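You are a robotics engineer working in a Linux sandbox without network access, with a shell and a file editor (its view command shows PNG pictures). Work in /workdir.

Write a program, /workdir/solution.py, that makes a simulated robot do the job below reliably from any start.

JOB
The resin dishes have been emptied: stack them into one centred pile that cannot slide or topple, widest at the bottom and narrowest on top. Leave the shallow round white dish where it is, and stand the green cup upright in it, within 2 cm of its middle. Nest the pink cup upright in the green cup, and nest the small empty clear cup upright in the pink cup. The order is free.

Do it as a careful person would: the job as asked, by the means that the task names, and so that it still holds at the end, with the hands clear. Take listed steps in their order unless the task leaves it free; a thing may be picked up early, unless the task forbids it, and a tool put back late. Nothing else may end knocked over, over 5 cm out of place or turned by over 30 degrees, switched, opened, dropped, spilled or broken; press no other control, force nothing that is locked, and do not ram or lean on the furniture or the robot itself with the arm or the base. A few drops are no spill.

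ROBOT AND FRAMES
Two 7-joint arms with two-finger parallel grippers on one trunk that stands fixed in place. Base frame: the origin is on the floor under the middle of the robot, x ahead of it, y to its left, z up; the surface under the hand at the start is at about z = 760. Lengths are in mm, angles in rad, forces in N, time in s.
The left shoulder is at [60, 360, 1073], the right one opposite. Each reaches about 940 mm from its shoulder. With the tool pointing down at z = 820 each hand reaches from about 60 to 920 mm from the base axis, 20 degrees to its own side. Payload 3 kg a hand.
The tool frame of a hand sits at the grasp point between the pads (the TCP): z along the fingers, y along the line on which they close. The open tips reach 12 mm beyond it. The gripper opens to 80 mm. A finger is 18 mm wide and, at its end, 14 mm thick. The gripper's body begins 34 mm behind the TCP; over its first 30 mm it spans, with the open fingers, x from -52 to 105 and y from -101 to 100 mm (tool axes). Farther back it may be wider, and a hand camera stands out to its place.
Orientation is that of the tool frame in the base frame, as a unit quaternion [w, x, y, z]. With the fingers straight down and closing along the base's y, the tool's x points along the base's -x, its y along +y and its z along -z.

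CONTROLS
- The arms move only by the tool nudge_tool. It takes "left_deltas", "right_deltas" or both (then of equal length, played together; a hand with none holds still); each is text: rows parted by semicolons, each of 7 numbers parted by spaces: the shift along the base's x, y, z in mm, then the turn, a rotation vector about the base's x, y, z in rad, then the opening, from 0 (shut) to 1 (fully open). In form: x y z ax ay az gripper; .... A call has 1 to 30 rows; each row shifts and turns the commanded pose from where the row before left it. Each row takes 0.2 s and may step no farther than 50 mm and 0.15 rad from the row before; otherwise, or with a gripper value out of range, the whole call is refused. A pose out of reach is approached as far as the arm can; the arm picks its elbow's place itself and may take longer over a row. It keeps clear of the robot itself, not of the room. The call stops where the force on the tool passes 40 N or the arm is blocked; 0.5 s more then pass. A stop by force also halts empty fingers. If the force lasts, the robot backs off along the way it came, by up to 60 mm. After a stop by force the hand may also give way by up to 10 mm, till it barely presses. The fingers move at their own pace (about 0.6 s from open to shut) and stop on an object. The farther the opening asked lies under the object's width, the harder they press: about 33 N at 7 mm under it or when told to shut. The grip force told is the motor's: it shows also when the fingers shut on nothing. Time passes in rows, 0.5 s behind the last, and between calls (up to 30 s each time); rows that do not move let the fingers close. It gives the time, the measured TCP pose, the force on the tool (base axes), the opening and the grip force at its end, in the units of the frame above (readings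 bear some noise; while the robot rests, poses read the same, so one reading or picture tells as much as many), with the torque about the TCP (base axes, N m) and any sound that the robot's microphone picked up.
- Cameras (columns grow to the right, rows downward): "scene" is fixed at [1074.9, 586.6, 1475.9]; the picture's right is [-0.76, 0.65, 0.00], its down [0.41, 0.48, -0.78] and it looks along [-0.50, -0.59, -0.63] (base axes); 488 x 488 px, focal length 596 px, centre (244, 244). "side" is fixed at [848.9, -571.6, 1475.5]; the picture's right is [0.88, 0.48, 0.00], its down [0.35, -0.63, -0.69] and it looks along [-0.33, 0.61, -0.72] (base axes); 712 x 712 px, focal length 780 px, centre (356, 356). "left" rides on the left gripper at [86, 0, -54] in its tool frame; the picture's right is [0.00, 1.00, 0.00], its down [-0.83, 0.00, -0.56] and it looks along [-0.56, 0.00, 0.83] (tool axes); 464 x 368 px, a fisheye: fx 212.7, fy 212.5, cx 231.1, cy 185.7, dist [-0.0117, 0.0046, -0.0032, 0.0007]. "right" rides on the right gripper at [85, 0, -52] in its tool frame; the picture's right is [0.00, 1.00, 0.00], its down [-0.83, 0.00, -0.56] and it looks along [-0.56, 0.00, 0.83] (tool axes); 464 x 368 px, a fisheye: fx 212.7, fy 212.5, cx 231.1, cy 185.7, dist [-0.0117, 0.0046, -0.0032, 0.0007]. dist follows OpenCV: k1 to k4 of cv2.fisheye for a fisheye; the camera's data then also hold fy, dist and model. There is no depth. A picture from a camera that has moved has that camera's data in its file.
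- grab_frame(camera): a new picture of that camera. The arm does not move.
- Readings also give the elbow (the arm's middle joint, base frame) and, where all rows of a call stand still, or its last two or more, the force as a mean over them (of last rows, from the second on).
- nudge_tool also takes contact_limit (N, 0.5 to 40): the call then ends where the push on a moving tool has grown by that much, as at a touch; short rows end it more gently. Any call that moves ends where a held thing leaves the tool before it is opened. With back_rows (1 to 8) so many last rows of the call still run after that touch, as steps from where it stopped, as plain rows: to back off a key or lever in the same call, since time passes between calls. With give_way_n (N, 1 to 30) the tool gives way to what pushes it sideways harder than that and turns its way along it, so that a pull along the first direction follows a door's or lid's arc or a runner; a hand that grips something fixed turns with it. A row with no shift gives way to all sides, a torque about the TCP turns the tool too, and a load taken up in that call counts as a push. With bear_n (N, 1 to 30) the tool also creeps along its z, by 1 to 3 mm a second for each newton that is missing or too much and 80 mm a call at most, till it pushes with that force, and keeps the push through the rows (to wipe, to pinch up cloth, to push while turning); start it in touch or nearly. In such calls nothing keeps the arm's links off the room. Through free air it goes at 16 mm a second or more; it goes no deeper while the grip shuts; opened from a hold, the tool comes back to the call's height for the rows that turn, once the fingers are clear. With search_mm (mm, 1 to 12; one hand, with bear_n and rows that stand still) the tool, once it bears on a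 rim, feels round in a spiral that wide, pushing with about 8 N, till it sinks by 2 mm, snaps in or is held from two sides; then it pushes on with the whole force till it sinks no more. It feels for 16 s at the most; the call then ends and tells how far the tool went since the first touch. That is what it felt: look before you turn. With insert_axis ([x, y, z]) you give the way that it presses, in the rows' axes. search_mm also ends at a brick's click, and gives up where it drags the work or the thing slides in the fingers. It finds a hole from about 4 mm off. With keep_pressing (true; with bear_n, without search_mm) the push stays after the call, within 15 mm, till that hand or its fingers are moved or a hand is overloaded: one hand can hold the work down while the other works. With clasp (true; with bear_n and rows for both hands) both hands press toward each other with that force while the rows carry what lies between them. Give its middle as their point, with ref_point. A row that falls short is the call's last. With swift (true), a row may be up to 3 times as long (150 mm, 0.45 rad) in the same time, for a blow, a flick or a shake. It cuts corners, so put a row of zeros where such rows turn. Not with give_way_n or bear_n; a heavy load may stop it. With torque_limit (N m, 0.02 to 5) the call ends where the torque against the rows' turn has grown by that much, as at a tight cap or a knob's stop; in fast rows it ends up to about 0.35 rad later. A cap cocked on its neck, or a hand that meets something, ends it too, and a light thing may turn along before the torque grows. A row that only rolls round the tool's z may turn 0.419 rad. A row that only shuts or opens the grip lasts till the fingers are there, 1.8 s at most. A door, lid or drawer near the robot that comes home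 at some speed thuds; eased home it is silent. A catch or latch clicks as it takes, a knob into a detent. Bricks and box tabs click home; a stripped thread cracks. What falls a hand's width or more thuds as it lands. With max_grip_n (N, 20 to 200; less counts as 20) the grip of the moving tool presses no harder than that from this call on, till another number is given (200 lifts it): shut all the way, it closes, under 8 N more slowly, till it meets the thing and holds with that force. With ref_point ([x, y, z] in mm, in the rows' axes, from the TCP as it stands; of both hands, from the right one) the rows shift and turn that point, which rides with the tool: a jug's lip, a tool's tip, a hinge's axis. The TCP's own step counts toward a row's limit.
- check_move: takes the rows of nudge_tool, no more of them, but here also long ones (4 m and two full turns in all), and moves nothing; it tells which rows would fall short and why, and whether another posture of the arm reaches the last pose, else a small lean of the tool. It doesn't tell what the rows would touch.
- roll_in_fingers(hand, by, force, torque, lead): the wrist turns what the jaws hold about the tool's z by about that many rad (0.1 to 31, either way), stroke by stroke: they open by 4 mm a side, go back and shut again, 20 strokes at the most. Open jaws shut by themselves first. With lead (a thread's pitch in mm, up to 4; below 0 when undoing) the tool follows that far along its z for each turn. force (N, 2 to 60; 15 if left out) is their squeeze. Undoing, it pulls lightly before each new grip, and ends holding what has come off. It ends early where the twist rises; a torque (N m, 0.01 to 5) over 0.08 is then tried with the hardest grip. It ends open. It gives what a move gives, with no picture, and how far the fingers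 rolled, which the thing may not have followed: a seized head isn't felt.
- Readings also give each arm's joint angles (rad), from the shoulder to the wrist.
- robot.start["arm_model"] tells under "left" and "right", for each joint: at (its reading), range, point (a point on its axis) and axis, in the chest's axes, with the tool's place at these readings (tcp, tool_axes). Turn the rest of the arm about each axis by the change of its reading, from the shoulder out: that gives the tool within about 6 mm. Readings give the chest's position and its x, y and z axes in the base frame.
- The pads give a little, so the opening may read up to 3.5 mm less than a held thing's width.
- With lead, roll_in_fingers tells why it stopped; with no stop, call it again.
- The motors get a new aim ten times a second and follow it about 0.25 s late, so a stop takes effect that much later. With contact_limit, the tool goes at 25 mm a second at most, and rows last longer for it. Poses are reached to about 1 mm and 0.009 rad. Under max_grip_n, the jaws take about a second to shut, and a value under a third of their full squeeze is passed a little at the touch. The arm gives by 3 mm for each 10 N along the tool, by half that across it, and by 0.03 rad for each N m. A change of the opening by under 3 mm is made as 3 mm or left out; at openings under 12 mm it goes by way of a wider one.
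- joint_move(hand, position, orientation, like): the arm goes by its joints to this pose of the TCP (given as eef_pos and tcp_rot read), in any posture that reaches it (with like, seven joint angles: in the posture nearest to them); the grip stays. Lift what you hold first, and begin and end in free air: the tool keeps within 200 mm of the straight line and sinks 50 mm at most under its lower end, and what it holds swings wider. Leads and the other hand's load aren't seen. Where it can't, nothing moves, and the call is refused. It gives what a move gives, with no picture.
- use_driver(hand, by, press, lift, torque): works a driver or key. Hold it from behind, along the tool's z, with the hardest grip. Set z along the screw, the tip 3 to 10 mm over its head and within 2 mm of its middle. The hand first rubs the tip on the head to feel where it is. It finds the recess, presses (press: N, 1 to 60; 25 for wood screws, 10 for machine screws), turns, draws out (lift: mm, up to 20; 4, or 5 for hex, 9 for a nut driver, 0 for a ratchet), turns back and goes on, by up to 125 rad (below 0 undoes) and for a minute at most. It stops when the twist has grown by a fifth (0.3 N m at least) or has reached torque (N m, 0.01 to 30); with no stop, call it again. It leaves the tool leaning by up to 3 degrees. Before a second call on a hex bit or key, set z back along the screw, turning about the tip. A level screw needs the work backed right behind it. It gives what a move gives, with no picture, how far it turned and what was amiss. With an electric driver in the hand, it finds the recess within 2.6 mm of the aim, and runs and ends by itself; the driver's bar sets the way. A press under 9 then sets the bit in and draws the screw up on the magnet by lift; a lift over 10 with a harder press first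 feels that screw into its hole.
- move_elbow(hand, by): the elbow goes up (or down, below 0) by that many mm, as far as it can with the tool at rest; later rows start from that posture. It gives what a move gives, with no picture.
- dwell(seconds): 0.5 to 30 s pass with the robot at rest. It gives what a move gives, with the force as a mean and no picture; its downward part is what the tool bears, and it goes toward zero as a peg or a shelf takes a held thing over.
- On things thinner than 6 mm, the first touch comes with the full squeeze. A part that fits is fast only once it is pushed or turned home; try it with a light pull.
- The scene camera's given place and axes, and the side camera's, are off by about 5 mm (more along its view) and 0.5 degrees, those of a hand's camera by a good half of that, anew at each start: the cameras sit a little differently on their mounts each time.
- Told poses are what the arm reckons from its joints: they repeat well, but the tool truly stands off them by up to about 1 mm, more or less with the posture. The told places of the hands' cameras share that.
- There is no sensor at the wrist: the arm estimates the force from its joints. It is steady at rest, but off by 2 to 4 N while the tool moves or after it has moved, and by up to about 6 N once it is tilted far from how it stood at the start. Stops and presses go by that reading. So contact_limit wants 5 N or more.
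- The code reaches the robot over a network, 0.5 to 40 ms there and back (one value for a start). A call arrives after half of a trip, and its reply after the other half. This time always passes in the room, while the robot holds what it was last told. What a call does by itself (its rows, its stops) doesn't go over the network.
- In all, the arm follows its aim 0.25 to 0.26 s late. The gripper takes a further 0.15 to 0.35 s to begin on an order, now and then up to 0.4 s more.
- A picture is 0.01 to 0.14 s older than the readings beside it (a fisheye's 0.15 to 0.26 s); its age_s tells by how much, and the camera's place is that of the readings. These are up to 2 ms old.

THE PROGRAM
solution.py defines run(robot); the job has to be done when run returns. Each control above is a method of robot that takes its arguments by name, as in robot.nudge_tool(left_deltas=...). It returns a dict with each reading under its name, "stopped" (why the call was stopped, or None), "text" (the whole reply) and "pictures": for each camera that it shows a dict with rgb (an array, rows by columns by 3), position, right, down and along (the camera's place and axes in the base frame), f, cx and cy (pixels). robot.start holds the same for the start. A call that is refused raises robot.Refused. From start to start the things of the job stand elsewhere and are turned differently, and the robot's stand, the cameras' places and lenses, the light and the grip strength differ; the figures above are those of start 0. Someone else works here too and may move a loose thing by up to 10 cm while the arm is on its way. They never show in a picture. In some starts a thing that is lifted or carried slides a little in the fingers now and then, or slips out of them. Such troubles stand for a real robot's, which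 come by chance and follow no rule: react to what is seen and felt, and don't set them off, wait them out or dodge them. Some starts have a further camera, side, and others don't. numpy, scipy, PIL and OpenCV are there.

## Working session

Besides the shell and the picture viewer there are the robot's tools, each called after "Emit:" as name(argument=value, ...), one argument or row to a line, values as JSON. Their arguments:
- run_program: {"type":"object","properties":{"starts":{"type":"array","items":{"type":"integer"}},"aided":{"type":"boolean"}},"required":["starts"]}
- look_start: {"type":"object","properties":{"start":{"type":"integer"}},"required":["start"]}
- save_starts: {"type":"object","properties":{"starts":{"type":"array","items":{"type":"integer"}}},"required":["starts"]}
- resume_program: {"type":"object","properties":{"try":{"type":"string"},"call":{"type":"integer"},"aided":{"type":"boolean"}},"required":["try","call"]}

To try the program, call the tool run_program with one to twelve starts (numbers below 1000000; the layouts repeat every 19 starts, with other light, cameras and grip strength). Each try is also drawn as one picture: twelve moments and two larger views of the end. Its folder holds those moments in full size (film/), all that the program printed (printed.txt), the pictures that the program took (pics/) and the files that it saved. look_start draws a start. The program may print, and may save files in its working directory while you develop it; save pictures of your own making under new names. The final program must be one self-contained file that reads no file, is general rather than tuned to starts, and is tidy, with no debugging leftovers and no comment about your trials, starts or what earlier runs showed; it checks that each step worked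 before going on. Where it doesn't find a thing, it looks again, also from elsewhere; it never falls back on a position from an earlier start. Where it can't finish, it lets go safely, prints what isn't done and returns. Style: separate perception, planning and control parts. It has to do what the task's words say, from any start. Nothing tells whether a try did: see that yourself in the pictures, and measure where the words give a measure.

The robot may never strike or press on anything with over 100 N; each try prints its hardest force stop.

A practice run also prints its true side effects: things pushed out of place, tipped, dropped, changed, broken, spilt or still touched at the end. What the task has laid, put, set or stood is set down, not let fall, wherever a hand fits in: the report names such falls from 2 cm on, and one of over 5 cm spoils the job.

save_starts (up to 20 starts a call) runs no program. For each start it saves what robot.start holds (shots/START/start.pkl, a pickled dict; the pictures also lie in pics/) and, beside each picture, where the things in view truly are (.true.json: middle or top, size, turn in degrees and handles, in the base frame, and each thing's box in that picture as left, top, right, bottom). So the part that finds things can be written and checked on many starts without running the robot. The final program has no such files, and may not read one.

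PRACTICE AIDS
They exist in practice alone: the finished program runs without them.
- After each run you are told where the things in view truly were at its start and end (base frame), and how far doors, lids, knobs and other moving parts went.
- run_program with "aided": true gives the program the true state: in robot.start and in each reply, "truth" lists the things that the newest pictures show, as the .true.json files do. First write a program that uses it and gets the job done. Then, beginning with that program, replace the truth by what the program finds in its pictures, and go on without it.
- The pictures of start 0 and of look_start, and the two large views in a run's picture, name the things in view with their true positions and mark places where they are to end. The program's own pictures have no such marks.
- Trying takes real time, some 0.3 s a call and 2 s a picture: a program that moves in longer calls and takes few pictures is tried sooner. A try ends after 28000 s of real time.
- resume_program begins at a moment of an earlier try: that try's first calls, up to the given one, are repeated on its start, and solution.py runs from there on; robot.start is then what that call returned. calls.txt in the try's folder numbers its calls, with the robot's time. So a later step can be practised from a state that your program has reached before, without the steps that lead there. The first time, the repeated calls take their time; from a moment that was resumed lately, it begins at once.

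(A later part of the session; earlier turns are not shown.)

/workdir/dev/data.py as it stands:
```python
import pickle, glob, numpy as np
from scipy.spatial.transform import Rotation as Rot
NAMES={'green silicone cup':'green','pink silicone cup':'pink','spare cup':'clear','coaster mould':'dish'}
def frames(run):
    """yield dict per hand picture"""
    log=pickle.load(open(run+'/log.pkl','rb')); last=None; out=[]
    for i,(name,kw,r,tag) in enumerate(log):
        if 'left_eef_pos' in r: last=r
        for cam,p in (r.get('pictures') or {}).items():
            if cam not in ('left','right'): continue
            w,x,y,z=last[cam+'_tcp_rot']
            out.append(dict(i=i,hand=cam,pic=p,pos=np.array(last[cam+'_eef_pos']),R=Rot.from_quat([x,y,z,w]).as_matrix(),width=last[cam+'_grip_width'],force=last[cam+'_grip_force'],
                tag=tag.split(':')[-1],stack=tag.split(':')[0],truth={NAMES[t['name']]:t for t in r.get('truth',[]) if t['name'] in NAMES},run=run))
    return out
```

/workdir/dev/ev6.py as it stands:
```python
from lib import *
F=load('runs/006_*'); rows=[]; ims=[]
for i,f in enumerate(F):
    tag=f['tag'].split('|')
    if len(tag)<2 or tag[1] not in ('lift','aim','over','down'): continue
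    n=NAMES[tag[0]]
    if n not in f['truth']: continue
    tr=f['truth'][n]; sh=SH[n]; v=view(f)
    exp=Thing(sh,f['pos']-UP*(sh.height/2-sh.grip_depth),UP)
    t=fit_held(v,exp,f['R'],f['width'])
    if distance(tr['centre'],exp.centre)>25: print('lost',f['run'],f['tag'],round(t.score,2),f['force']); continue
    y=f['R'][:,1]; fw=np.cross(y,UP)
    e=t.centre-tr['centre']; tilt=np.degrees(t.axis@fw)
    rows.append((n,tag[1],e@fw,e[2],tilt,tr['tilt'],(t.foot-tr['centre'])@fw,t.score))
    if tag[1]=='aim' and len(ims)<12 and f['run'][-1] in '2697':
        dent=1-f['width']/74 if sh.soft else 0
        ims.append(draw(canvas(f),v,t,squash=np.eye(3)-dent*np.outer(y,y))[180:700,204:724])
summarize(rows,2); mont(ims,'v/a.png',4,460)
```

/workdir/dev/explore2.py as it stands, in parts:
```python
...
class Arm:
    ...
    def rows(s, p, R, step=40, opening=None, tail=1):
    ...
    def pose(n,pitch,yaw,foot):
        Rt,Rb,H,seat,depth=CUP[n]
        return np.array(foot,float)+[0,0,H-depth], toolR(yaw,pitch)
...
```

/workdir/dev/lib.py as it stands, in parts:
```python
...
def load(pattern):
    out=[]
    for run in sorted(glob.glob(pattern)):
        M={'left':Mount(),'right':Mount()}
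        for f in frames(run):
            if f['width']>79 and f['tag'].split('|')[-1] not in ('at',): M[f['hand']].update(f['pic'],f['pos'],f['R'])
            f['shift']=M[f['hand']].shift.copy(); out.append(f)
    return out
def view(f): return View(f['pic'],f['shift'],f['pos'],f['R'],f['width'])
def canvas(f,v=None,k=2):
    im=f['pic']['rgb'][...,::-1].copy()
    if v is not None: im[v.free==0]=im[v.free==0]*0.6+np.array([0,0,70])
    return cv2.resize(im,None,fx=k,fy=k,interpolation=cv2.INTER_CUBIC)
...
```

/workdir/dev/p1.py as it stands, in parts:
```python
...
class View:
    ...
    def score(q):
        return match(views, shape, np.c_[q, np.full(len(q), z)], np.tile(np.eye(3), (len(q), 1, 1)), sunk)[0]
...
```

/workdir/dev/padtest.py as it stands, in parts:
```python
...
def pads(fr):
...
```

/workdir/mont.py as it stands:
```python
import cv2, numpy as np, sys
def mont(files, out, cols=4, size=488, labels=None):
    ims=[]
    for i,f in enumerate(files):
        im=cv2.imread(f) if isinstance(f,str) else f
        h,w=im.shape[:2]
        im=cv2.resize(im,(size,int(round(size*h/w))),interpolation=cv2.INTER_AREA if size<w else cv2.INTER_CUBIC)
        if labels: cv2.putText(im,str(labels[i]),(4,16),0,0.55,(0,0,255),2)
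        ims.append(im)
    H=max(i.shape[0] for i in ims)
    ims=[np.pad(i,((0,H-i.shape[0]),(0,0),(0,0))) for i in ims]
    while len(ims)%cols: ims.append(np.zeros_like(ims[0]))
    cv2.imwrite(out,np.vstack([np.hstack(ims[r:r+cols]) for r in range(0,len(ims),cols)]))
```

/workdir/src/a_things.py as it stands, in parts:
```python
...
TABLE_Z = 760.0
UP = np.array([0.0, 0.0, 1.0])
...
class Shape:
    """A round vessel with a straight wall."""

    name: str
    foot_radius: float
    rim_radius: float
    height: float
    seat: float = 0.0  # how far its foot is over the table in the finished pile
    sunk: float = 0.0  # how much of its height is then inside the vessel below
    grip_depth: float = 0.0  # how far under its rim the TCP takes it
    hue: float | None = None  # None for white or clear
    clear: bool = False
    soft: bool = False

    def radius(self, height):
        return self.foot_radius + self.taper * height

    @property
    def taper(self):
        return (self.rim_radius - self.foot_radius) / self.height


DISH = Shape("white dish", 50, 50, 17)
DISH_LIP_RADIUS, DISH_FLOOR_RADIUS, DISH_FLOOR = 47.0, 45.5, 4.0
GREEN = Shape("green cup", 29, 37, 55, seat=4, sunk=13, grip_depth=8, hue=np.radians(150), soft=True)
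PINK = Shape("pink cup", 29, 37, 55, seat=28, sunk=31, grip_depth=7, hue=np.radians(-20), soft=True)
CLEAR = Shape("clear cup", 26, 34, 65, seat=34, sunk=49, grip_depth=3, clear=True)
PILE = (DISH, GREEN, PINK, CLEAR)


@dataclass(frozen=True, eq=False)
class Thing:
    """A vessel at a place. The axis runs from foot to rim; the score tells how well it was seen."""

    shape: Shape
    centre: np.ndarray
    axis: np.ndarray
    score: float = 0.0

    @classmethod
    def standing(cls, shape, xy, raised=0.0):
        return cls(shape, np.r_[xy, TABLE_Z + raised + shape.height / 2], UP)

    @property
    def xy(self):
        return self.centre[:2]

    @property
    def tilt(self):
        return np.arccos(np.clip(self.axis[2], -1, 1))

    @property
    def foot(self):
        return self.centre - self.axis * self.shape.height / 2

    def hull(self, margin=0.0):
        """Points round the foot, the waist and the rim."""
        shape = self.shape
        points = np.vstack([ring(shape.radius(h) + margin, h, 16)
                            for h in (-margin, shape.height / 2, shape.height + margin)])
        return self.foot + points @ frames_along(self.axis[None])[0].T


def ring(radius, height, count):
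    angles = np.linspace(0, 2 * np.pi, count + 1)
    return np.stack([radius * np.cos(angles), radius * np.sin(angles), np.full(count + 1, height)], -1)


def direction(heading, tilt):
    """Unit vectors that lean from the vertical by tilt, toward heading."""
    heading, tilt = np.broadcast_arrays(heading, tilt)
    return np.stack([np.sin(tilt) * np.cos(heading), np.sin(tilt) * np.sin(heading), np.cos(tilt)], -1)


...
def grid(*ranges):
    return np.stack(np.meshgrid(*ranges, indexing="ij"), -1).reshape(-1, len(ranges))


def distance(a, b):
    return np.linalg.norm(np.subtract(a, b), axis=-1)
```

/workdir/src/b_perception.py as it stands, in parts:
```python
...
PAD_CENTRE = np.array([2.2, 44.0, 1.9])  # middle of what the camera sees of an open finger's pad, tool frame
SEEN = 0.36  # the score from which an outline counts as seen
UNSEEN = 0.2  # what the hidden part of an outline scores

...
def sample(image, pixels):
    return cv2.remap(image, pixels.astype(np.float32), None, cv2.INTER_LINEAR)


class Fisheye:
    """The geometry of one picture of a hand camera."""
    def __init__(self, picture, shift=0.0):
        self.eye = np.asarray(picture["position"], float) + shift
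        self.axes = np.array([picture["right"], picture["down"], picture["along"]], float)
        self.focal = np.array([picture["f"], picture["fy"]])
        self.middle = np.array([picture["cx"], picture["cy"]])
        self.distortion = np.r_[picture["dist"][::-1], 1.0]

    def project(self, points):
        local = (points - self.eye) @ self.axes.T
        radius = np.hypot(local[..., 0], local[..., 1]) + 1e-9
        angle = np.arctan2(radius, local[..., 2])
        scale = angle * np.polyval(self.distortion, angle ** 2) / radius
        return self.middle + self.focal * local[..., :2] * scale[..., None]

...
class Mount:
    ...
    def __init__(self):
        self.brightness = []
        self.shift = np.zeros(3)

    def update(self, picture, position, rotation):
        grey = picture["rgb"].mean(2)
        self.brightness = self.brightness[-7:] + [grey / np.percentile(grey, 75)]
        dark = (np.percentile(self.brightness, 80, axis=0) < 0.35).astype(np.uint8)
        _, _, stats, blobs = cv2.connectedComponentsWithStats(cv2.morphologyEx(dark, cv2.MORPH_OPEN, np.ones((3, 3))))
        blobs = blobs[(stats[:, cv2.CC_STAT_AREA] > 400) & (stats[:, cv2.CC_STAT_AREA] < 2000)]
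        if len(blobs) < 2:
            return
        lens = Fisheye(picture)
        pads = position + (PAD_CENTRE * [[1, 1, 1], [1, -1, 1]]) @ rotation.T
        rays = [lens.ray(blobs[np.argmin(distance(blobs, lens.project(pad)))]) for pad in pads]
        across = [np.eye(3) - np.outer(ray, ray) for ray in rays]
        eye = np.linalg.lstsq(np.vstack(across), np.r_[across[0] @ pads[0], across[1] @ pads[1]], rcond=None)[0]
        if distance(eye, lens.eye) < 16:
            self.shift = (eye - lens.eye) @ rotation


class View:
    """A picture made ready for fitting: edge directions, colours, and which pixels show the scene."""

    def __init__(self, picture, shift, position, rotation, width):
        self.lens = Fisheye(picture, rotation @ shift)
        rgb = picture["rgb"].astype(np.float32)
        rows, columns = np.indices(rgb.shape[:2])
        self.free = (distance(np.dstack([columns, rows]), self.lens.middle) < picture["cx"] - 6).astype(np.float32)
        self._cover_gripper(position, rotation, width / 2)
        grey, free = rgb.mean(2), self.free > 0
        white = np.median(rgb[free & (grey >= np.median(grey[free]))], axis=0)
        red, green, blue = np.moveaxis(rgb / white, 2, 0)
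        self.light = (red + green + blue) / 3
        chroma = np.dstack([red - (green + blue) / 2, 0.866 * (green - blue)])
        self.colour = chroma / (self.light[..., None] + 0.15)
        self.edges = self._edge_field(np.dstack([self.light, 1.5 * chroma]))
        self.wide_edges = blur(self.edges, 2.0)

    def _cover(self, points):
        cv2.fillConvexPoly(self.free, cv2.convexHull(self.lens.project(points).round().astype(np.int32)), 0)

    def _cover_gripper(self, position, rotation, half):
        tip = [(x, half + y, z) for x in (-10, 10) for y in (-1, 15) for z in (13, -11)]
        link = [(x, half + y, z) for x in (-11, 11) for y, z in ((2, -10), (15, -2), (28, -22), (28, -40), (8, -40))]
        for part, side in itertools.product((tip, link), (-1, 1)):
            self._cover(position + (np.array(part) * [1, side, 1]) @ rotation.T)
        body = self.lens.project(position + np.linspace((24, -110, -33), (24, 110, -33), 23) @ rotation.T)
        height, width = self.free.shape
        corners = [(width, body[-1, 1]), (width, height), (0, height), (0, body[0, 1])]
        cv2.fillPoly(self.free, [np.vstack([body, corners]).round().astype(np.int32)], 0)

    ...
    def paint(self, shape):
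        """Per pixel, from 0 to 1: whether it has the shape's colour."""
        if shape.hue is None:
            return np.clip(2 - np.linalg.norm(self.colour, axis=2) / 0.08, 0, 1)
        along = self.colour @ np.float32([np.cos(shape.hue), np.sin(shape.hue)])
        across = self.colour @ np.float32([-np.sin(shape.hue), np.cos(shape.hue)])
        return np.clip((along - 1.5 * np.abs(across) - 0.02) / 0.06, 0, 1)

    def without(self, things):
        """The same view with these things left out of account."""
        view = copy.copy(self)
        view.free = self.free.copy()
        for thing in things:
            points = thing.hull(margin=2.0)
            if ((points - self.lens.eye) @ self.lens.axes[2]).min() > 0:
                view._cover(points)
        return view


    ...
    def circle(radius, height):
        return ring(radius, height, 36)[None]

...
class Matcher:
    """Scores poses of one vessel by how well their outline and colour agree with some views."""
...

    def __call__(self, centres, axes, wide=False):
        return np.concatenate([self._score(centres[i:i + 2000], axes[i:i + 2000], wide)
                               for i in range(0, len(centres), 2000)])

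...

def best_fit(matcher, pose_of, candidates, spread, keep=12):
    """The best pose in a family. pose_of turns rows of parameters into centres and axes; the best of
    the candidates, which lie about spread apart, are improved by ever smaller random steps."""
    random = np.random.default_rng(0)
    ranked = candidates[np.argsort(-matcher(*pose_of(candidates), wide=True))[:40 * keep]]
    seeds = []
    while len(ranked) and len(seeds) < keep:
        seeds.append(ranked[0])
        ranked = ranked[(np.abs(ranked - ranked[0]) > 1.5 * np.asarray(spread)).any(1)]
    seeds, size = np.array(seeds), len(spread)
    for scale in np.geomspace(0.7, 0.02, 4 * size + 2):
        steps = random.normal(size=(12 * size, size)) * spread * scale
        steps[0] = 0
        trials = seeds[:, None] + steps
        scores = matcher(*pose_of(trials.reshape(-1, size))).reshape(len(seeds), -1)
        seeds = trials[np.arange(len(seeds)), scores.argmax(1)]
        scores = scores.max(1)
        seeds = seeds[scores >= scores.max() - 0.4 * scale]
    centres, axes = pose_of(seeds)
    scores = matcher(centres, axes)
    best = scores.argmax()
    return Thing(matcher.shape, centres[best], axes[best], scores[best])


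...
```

```bash
cd /workdir && python3 - <<'EOF'
s=open('src/a_things.py').read()
s=s.replace('CLEAR = Shape("clear cup", 26, 34, 65,','CLEAR = Shape("clear cup", 25.5, 33.5, 65,')
s=s.replace('''    def hull(self, margin=0.0):''','''    @property
    def top(self):
        return self.hull()[:, 2].max()

    @property
    def spread(self):
        """The radius of the patch of table that it covers."""
        return distance(self.hull()[:, :2], self.xy).max()

    def holds(self, cup):
        """Whether the cup stands upright, centred and all the way down in this vessel."""
        rise = cup.foot[2] - self.foot[2] - (cup.shape.seat - self.shape.seat)
        return distance(cup.xy, self.xy) < 8 and abs(rise) < 7 and max(cup.tilt, self.tilt) < 0.12

    def hull(self, margin=0.0):''')
s=s.replace('''def ring(radius, height, count):''','''@dataclass(frozen=True, eq=False)
class Pose:
    """A pose of the TCP, or with leading dimensions many of them."""

    position: np.ndarray
    rotation: np.ndarray

    @property
    def yaw(self):
        """The heading of the side of the hand that faces away from its camera."""
        return np.arctan2(-self.rotation[..., 0, 1], self.rotation[..., 1, 1])

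    def shifted(self, by):
        return Pose(self.position + by, self.rotation)

    def at_height(self, z):
        return self.shifted((z - self.position[..., 2:]) * UP)

    def to_base(self, points):
        return self.position[..., None, :] + points @ np.swapaxes(self.rotation, -1, -2)

    def to_tool(self, points):
        return (points - self.position[..., None, :]) @ self.rotation

    def gap(self, other):
        """How far apart two poses are, a turn counted as the way of a point 150 mm out."""
        turn = Rotation.from_matrix(self.rotation @ other.rotation.T).magnitude()
        return distance(self.position, other.position) + 150 * turn


def ring(radius, height, count):''')
open('src/a_things.py','w').write(s)

s=open('src/b_perception.py').read()
s=s.replace("def update(self, picture, position, rotation):","def update(self, picture, pose):")
s=s.replace("pads = position + (PAD_CENTRE * [[1, 1, 1], [1, -1, 1]]) @ rotation.T","pads = pose.to_base(PAD_CENTRE * [[1, 1, 1], [1, -1, 1]])")
s=s.replace("self.shift = (eye - lens.eye) @ rotation","self.shift = (eye - lens.eye) @ pose.rotation")
s=s.replace("def __init__(self, picture, shift, position, rotation, width):\n        self.lens = Fisheye(picture, rotation @ shift)","def __init__(self, picture, shift, pose, width):\n        self.pose, self.width = pose, width\n        self.lens = Fisheye(picture, pose.rotation @ shift)")
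s=s.replace("self._cover_gripper(position, rotation, width / 2)","self._cover_gripper()")
s=s.replace("    def _cover_gripper(self, position, rotation, half):\n","    def _cover_gripper(self):\n        half = self.width / 2\n")
s=s.replace("self._cover(position + (np.array(part) * [1, side, 1]) @ rotation.T)","self._cover(self.pose.to_base(np.array(part) * [1, side, 1]))")
s=s.replace("self.lens.project(position + np.linspace((24, -110, -33), (24, 110, -33), 23) @ rotation.T)","self.lens.project(self.pose.to_base(np.linspace((24, -110, -33), (24, 110, -33), 23)))")
s=s.replace('''    def without(self, things):''','''    def shows_bare_table(self, spots, radius):
        """For each spot, whether the table round it is in sight and has nothing on it."""
        disc = np.vstack([ring(r, TABLE_Z, int(r)) for r in np.arange(4, radius, 5)])
        plain = (np.linalg.norm(self.edges, axis=2) < 0.4) & (self.paint(DISH) > 0.5) & (self.light > 0.5)
        pixels = self.lens.project(np.pad(spots, ((0, 0), (0, 1)))[:, None] + disc)
        return sample(plain * self.free, pixels).mean(1) > 0.985

    def without(self, things):''')
s=s[:s.index("def best_fit")]+'''def best_fit(matcher, pose_of, candidates, spread, keep=12, cost=0.0):
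    """The best pose of a family. pose_of turns rows of parameters into centres and axes. The best of the
    candidates, which lie about spread apart, are improved by ever smaller random steps. cost is what a
    unit of each parameter takes off the score."""
    def merit(rows, wide=False):
        return matcher(*pose_of(rows), wide) - (np.abs(rows) * cost).sum(1)

    ranked, seeds = candidates[np.argsort(-merit(candidates, wide=True))[:40 * keep]], []
    while len(ranked) and len(seeds) < keep:
        seeds.append(ranked[0])
        ranked = ranked[(np.abs(ranked - ranked[0]) > 1.5 * np.asarray(spread)).any(1)]
    seeds, size, random = np.array(seeds), len(spread), np.random.default_rng(0)
    for scale in np.geomspace(0.7, 0.02, 4 * size + 2):
        steps = np.vstack([np.zeros(size), random.normal(size=(12 * size, size)) * spread * scale])
        trials = seeds[:, None] + steps
        merits = merit(trials.reshape(-1, size)).reshape(len(seeds), -1)
        seeds, merits = trials[np.arange(len(seeds)), merits.argmax(1)], merits.max(1)
        seeds = seeds[merits >= merits.max() - 0.4 * scale]
    centres, axes = pose_of(seeds[[merit(seeds).argmax()]])
    return Thing(matcher.shape, centres[0], axes[0], matcher(centres, axes)[0])


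def around(xy, reach):
    return np.array([xy - reach, xy + reach])


def fit_standing(views, shape, area, seated=False):
    """The vessel upright within the area: on the table, or at its height in the pile."""
    def pose_of(rows):
        return np.c_[rows, np.full(len(rows), z)], np.tile(UP, (len(rows), 1))

    z = TABLE_Z + shape.height / 2 + (shape.seat if seated else 0)
    matcher = Matcher(views, shape, shape.sunk if seated else 0)
    return best_fit(matcher, pose_of, grid(*(np.arange(*span, 3.0) for span in area.T)), (3, 3))


def fit_lying(views, shape, area):
    """The cup on its side on the table, within the area."""
    def pose_of(rows):
        return np.c_[rows[:, :2], np.full(len(rows), z)], direction(rows[:, 2], tilt)

    tilt = np.pi / 2 - np.arctan(shape.taper)
    z = TABLE_Z + shape.radius(shape.height / 2) * np.sin(tilt)
    candidates = grid(*(np.arange(*span, 6.0) for span in area.T), np.arange(24) * np.pi / 12)
    return best_fit(Matcher(views, shape), pose_of, candidates, (6, 6, np.pi / 12), keep=24)


def fit_leaning(views, shape, support):
    """The cup at any angle in, on or against the pile whose top is the support."""
    def pose_of(rows):
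        return rows[:, :3], Rotation.from_rotvec(np.pad(rows[:, 3:], ((0, 0), (0, 1)))).apply(UP)

    low = np.r_[support.xy - 85, TABLE_Z + 28, -1.8, -1.8]
    high = np.r_[support.xy + 85, support.top + 40, 1.8, 1.8]
    candidates = np.random.default_rng(0).uniform(low, high, (400000, 5))
    return best_fit(Matcher(views, shape), pose_of, candidates, (6, 6, 6, 0.2, 0.2), keep=60)


def fit_held(view, expected):
    """The cup between the fingers, near where it is expected: it may have slid, or swung about the pads."""
    def pose_of(rows):
        axes = Rotation.from_rotvec(rows[:, 3:] * closing).apply(expected.axis)
        return expected.centre + (expected.axis - axes) * lever + rows[:, :3] @ view.pose.rotation.T, axes

    shape, closing = expected.shape, view.pose.rotation[:, 1]
    lever = shape.height / 2 - shape.grip_depth
    dent = max(0.0, 1 - (view.width - 1) / (2 * shape.rim_radius)) if shape.soft else 0.0
    matcher = Matcher([view], shape, squash=np.eye(3) - dent * np.outer(closing, closing))
    candidates = grid(np.arange(-12, 13, 2.0), [0.0], np.arange(-8, 15, 2.0), np.arange(-10, 11) * 0.07)
    return best_fit(matcher, pose_of, candidates, (2, 1, 2, 0.07), cost=(0.004, 0.004, 0.002, 0.15))


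def locate(views, shape, area, known):
    """The vessel within the area, however it stands or lies, or None. known has the other vessels."""
    def fits():
        yield fit_standing(on_table, shape, area), 0.0
        if shape is not DISH:
            if support:
                yield fit_standing(views, shape, around(support.xy, 20), seated=True), 0.0
            yield fit_lying(on_table, shape, area), 0.02
            if support:
                yield fit_leaning(views, shape, support), 0.04

    others = [thing for thing in known.values() if thing.shape is not shape]
    on_table = views if shape.hue is not None else [view.without(others) for view in views]
    support = known.get(PILE[PILE.index(shape) - 1])
    best, best_merit = None, SEEN
    for thing, doubt in fits():
        if thing.score - doubt > best_merit:
            best, best_merit = thing, thing.score - doubt
        if best_merit > CERTAIN:
            break
    return best


'''
s=s.replace("UNSEEN = 0.2 ","CERTAIN = 0.47  # the score from which no other explanation is sought\nUNSEEN = 0.2 ")
s=s.replace("def __call__(self, centres, axes, wide=False):","def __call__(self, centres, axes, wide=False):")
open('src/b_perception.py','w').write(s)
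s=open('dev/lib.py').read()
s=s.replace("update(f['pic'],f['pos'],f['R'])","update(f['pic'],Pose(f['pos'],f['R']))").replace("View(f['pic'],f['shift'],f['pos'],f['R'],f['width'])","View(f['pic'],f['shift'],Pose(f['pos'],f['R']),f['width'])")
open('dev/lib.py','w').write(s)
s=open('dev/ev6.py').read()
s=s.replace("fit_held(v,exp,f['R'],f['width'])","fit_held(v,exp)").replace("'over','down'","'over'").replace("(t.foot-tr['centre'])@fw,","(t.foot-tr['centre'])@fw,(t.centre-f['pos'])@y,")
s=s.replace("if tag[1]=='aim' and len(ims)<12 and f['run'][-1] in '2697':","if abs(tilt)>3 or abs(e@fw)>2.5:\n        print(f['run'],f['tag'],np.round(rows[-1][2:],2))")
open('dev/ev6.py','w').write(s)
EOF
cat > dev/ev8.py <<'EOF'
from lib import *
F=load('runs/006_*'); ims=[]
for run in sorted({f['run'] for f in F}):
    for f in [f for f in F if f['run']==run and f['tag']=='survey'][1:]:
        v=view(f); sp=grid(np.arange(420,920,20.),np.arange(-640,641,20.)); ok=v.shows_bare_table(sp,55); im=canvas(f)
        for q in v.lens.project(np.c_[sp[ok],np.full(ok.sum(),760)]): cv2.circle(im,tuple((2*q).astype(int).tolist()),3,(255,0,0),-1)
        ims.append(im)
mont(ims,'v/b.png',4,464)
EOF
python3 dev/ev6.py & sleep 2; python3 dev/ev8.py; wait
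```

```text
lost runs/006_start12 green silicone cup|aim 0.0 0.1
runs/006_start13 pink silicone cup|lift [-1.72  1.21  3.7   3.   -3.5   1.02  0.45]
runs/006_start13 pink silicone cup|over [-0.26 -0.5   6.38  3.   -3.33  1.94  0.44]
runs/006_start17 pink silicone cup|lift [-0.81  0.22  3.21  1.   -2.35  0.68  0.52]
runs/006_start17 pink silicone cup|aim [-1.42  0.36  3.37  1.   -3.04  0.36  0.49]
runs/006_start17 pink silicone cup|over [-1.43  0.45  3.42  2.   -3.07  0.64  0.5 ]
lost runs/006_start7 spare cup|aim 0.12 0.0
('clear', 'aim') 12 mean [ 0.06 -1.1   0.37  0.33 -0.15  0.04  0.49] sd [0.87 0.63 0.46 0.47 1.03 0.48 0.02] min [-1.24 -1.88 -0.51  0.   -1.44 -1.01  0.45] max [1.72 0.24 0.98 1.   1.72 0.74 0.52]
('clear', 'lift') 13 mean [ 0.28 -1.44  0.16  0.08  0.19 -0.01  0.49] sd [0.53 0.65 0.75 0.27 0.8  0.33 0.03] min [-0.49 -2.24 -1.42  0.   -0.88 -0.69  0.43] max [ 1.26 -0.21  0.84  1.    1.94  0.51  0.54]
('clear', 'over') 12 mean [-0.46 -1.04  0.5   0.42 -0.74 -0.01  0.49] sd [0.58 0.73 0.51 0.49 0.72 0.55 0.01] min [-1.5  -2.22 -0.61  0.   -2.07 -1.15  0.47] max [0.27 0.25 1.04 1.   0.62 0.84 0.51]
('green', 'aim') 12 mean [ 0.15  0.04 -0.17  0.42  0.23 -0.16  0.5 ] sd [0.75 0.66 0.29 0.49 0.74 0.5  0.02] min [-1.03 -0.89 -0.83  0.   -1.1  -1.08  0.46] max [1.31 1.13 0.16 1.   1.37 0.69 0.53]
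('green', 'lift') 13 mean [-0.23  0.02  0.08  0.38 -0.26 -0.06  0.51] sd [0.77 0.56 0.7  0.49 0.83 0.35 0.01] min [-1.87 -0.92 -0.45  0.   -1.77 -0.73  0.48] max [0.79 0.86 2.37 1.   0.94 0.69 0.53]
('green', 'over') 12 mean [-0.43  0.21 -0.02  0.33 -0.42 -0.26  0.51] sd [1.   0.42 0.36 0.47 1.04 0.36 0.01] min [-1.89 -0.62 -0.79  0.   -2.2  -0.73  0.49] max [1.4  0.71 0.64 1.   1.52 0.52 0.52]
('pink', 'aim') 12 mean [-0.43  0.47  0.74  0.75 -0.79  0.07  0.5 ] sd [1.06 0.86 1.21 0.92 1.46 0.57 0.03] min [-2.31 -0.66 -0.56  0.   -3.71 -0.87  0.43] max [1.28 2.38 3.37 3.   1.47 1.22 0.54]
('pink', 'lift') 12 mean [-0.23  0.3   0.65  0.83 -0.54  0.08  0.5 ] sd [0.85 0.54 1.32 0.8  1.34 0.44 0.03] min [-1.72 -0.74 -0.85  0.   -3.5  -0.56  0.44] max [1.29 1.21 3.7  3.   1.43 1.02 0.53]
('pink', 'over') 12 mean [-0.53  0.25  0.99  0.75 -1.01  0.34  0.51] sd [0.83 0.38 1.9  0.92 1.36 0.73 0.03] min [-1.91 -0.5  -0.83  0.   -3.33 -0.67  0.44] max [0.86 0.85 6.38 3.   0.97 1.94 0.53]
```

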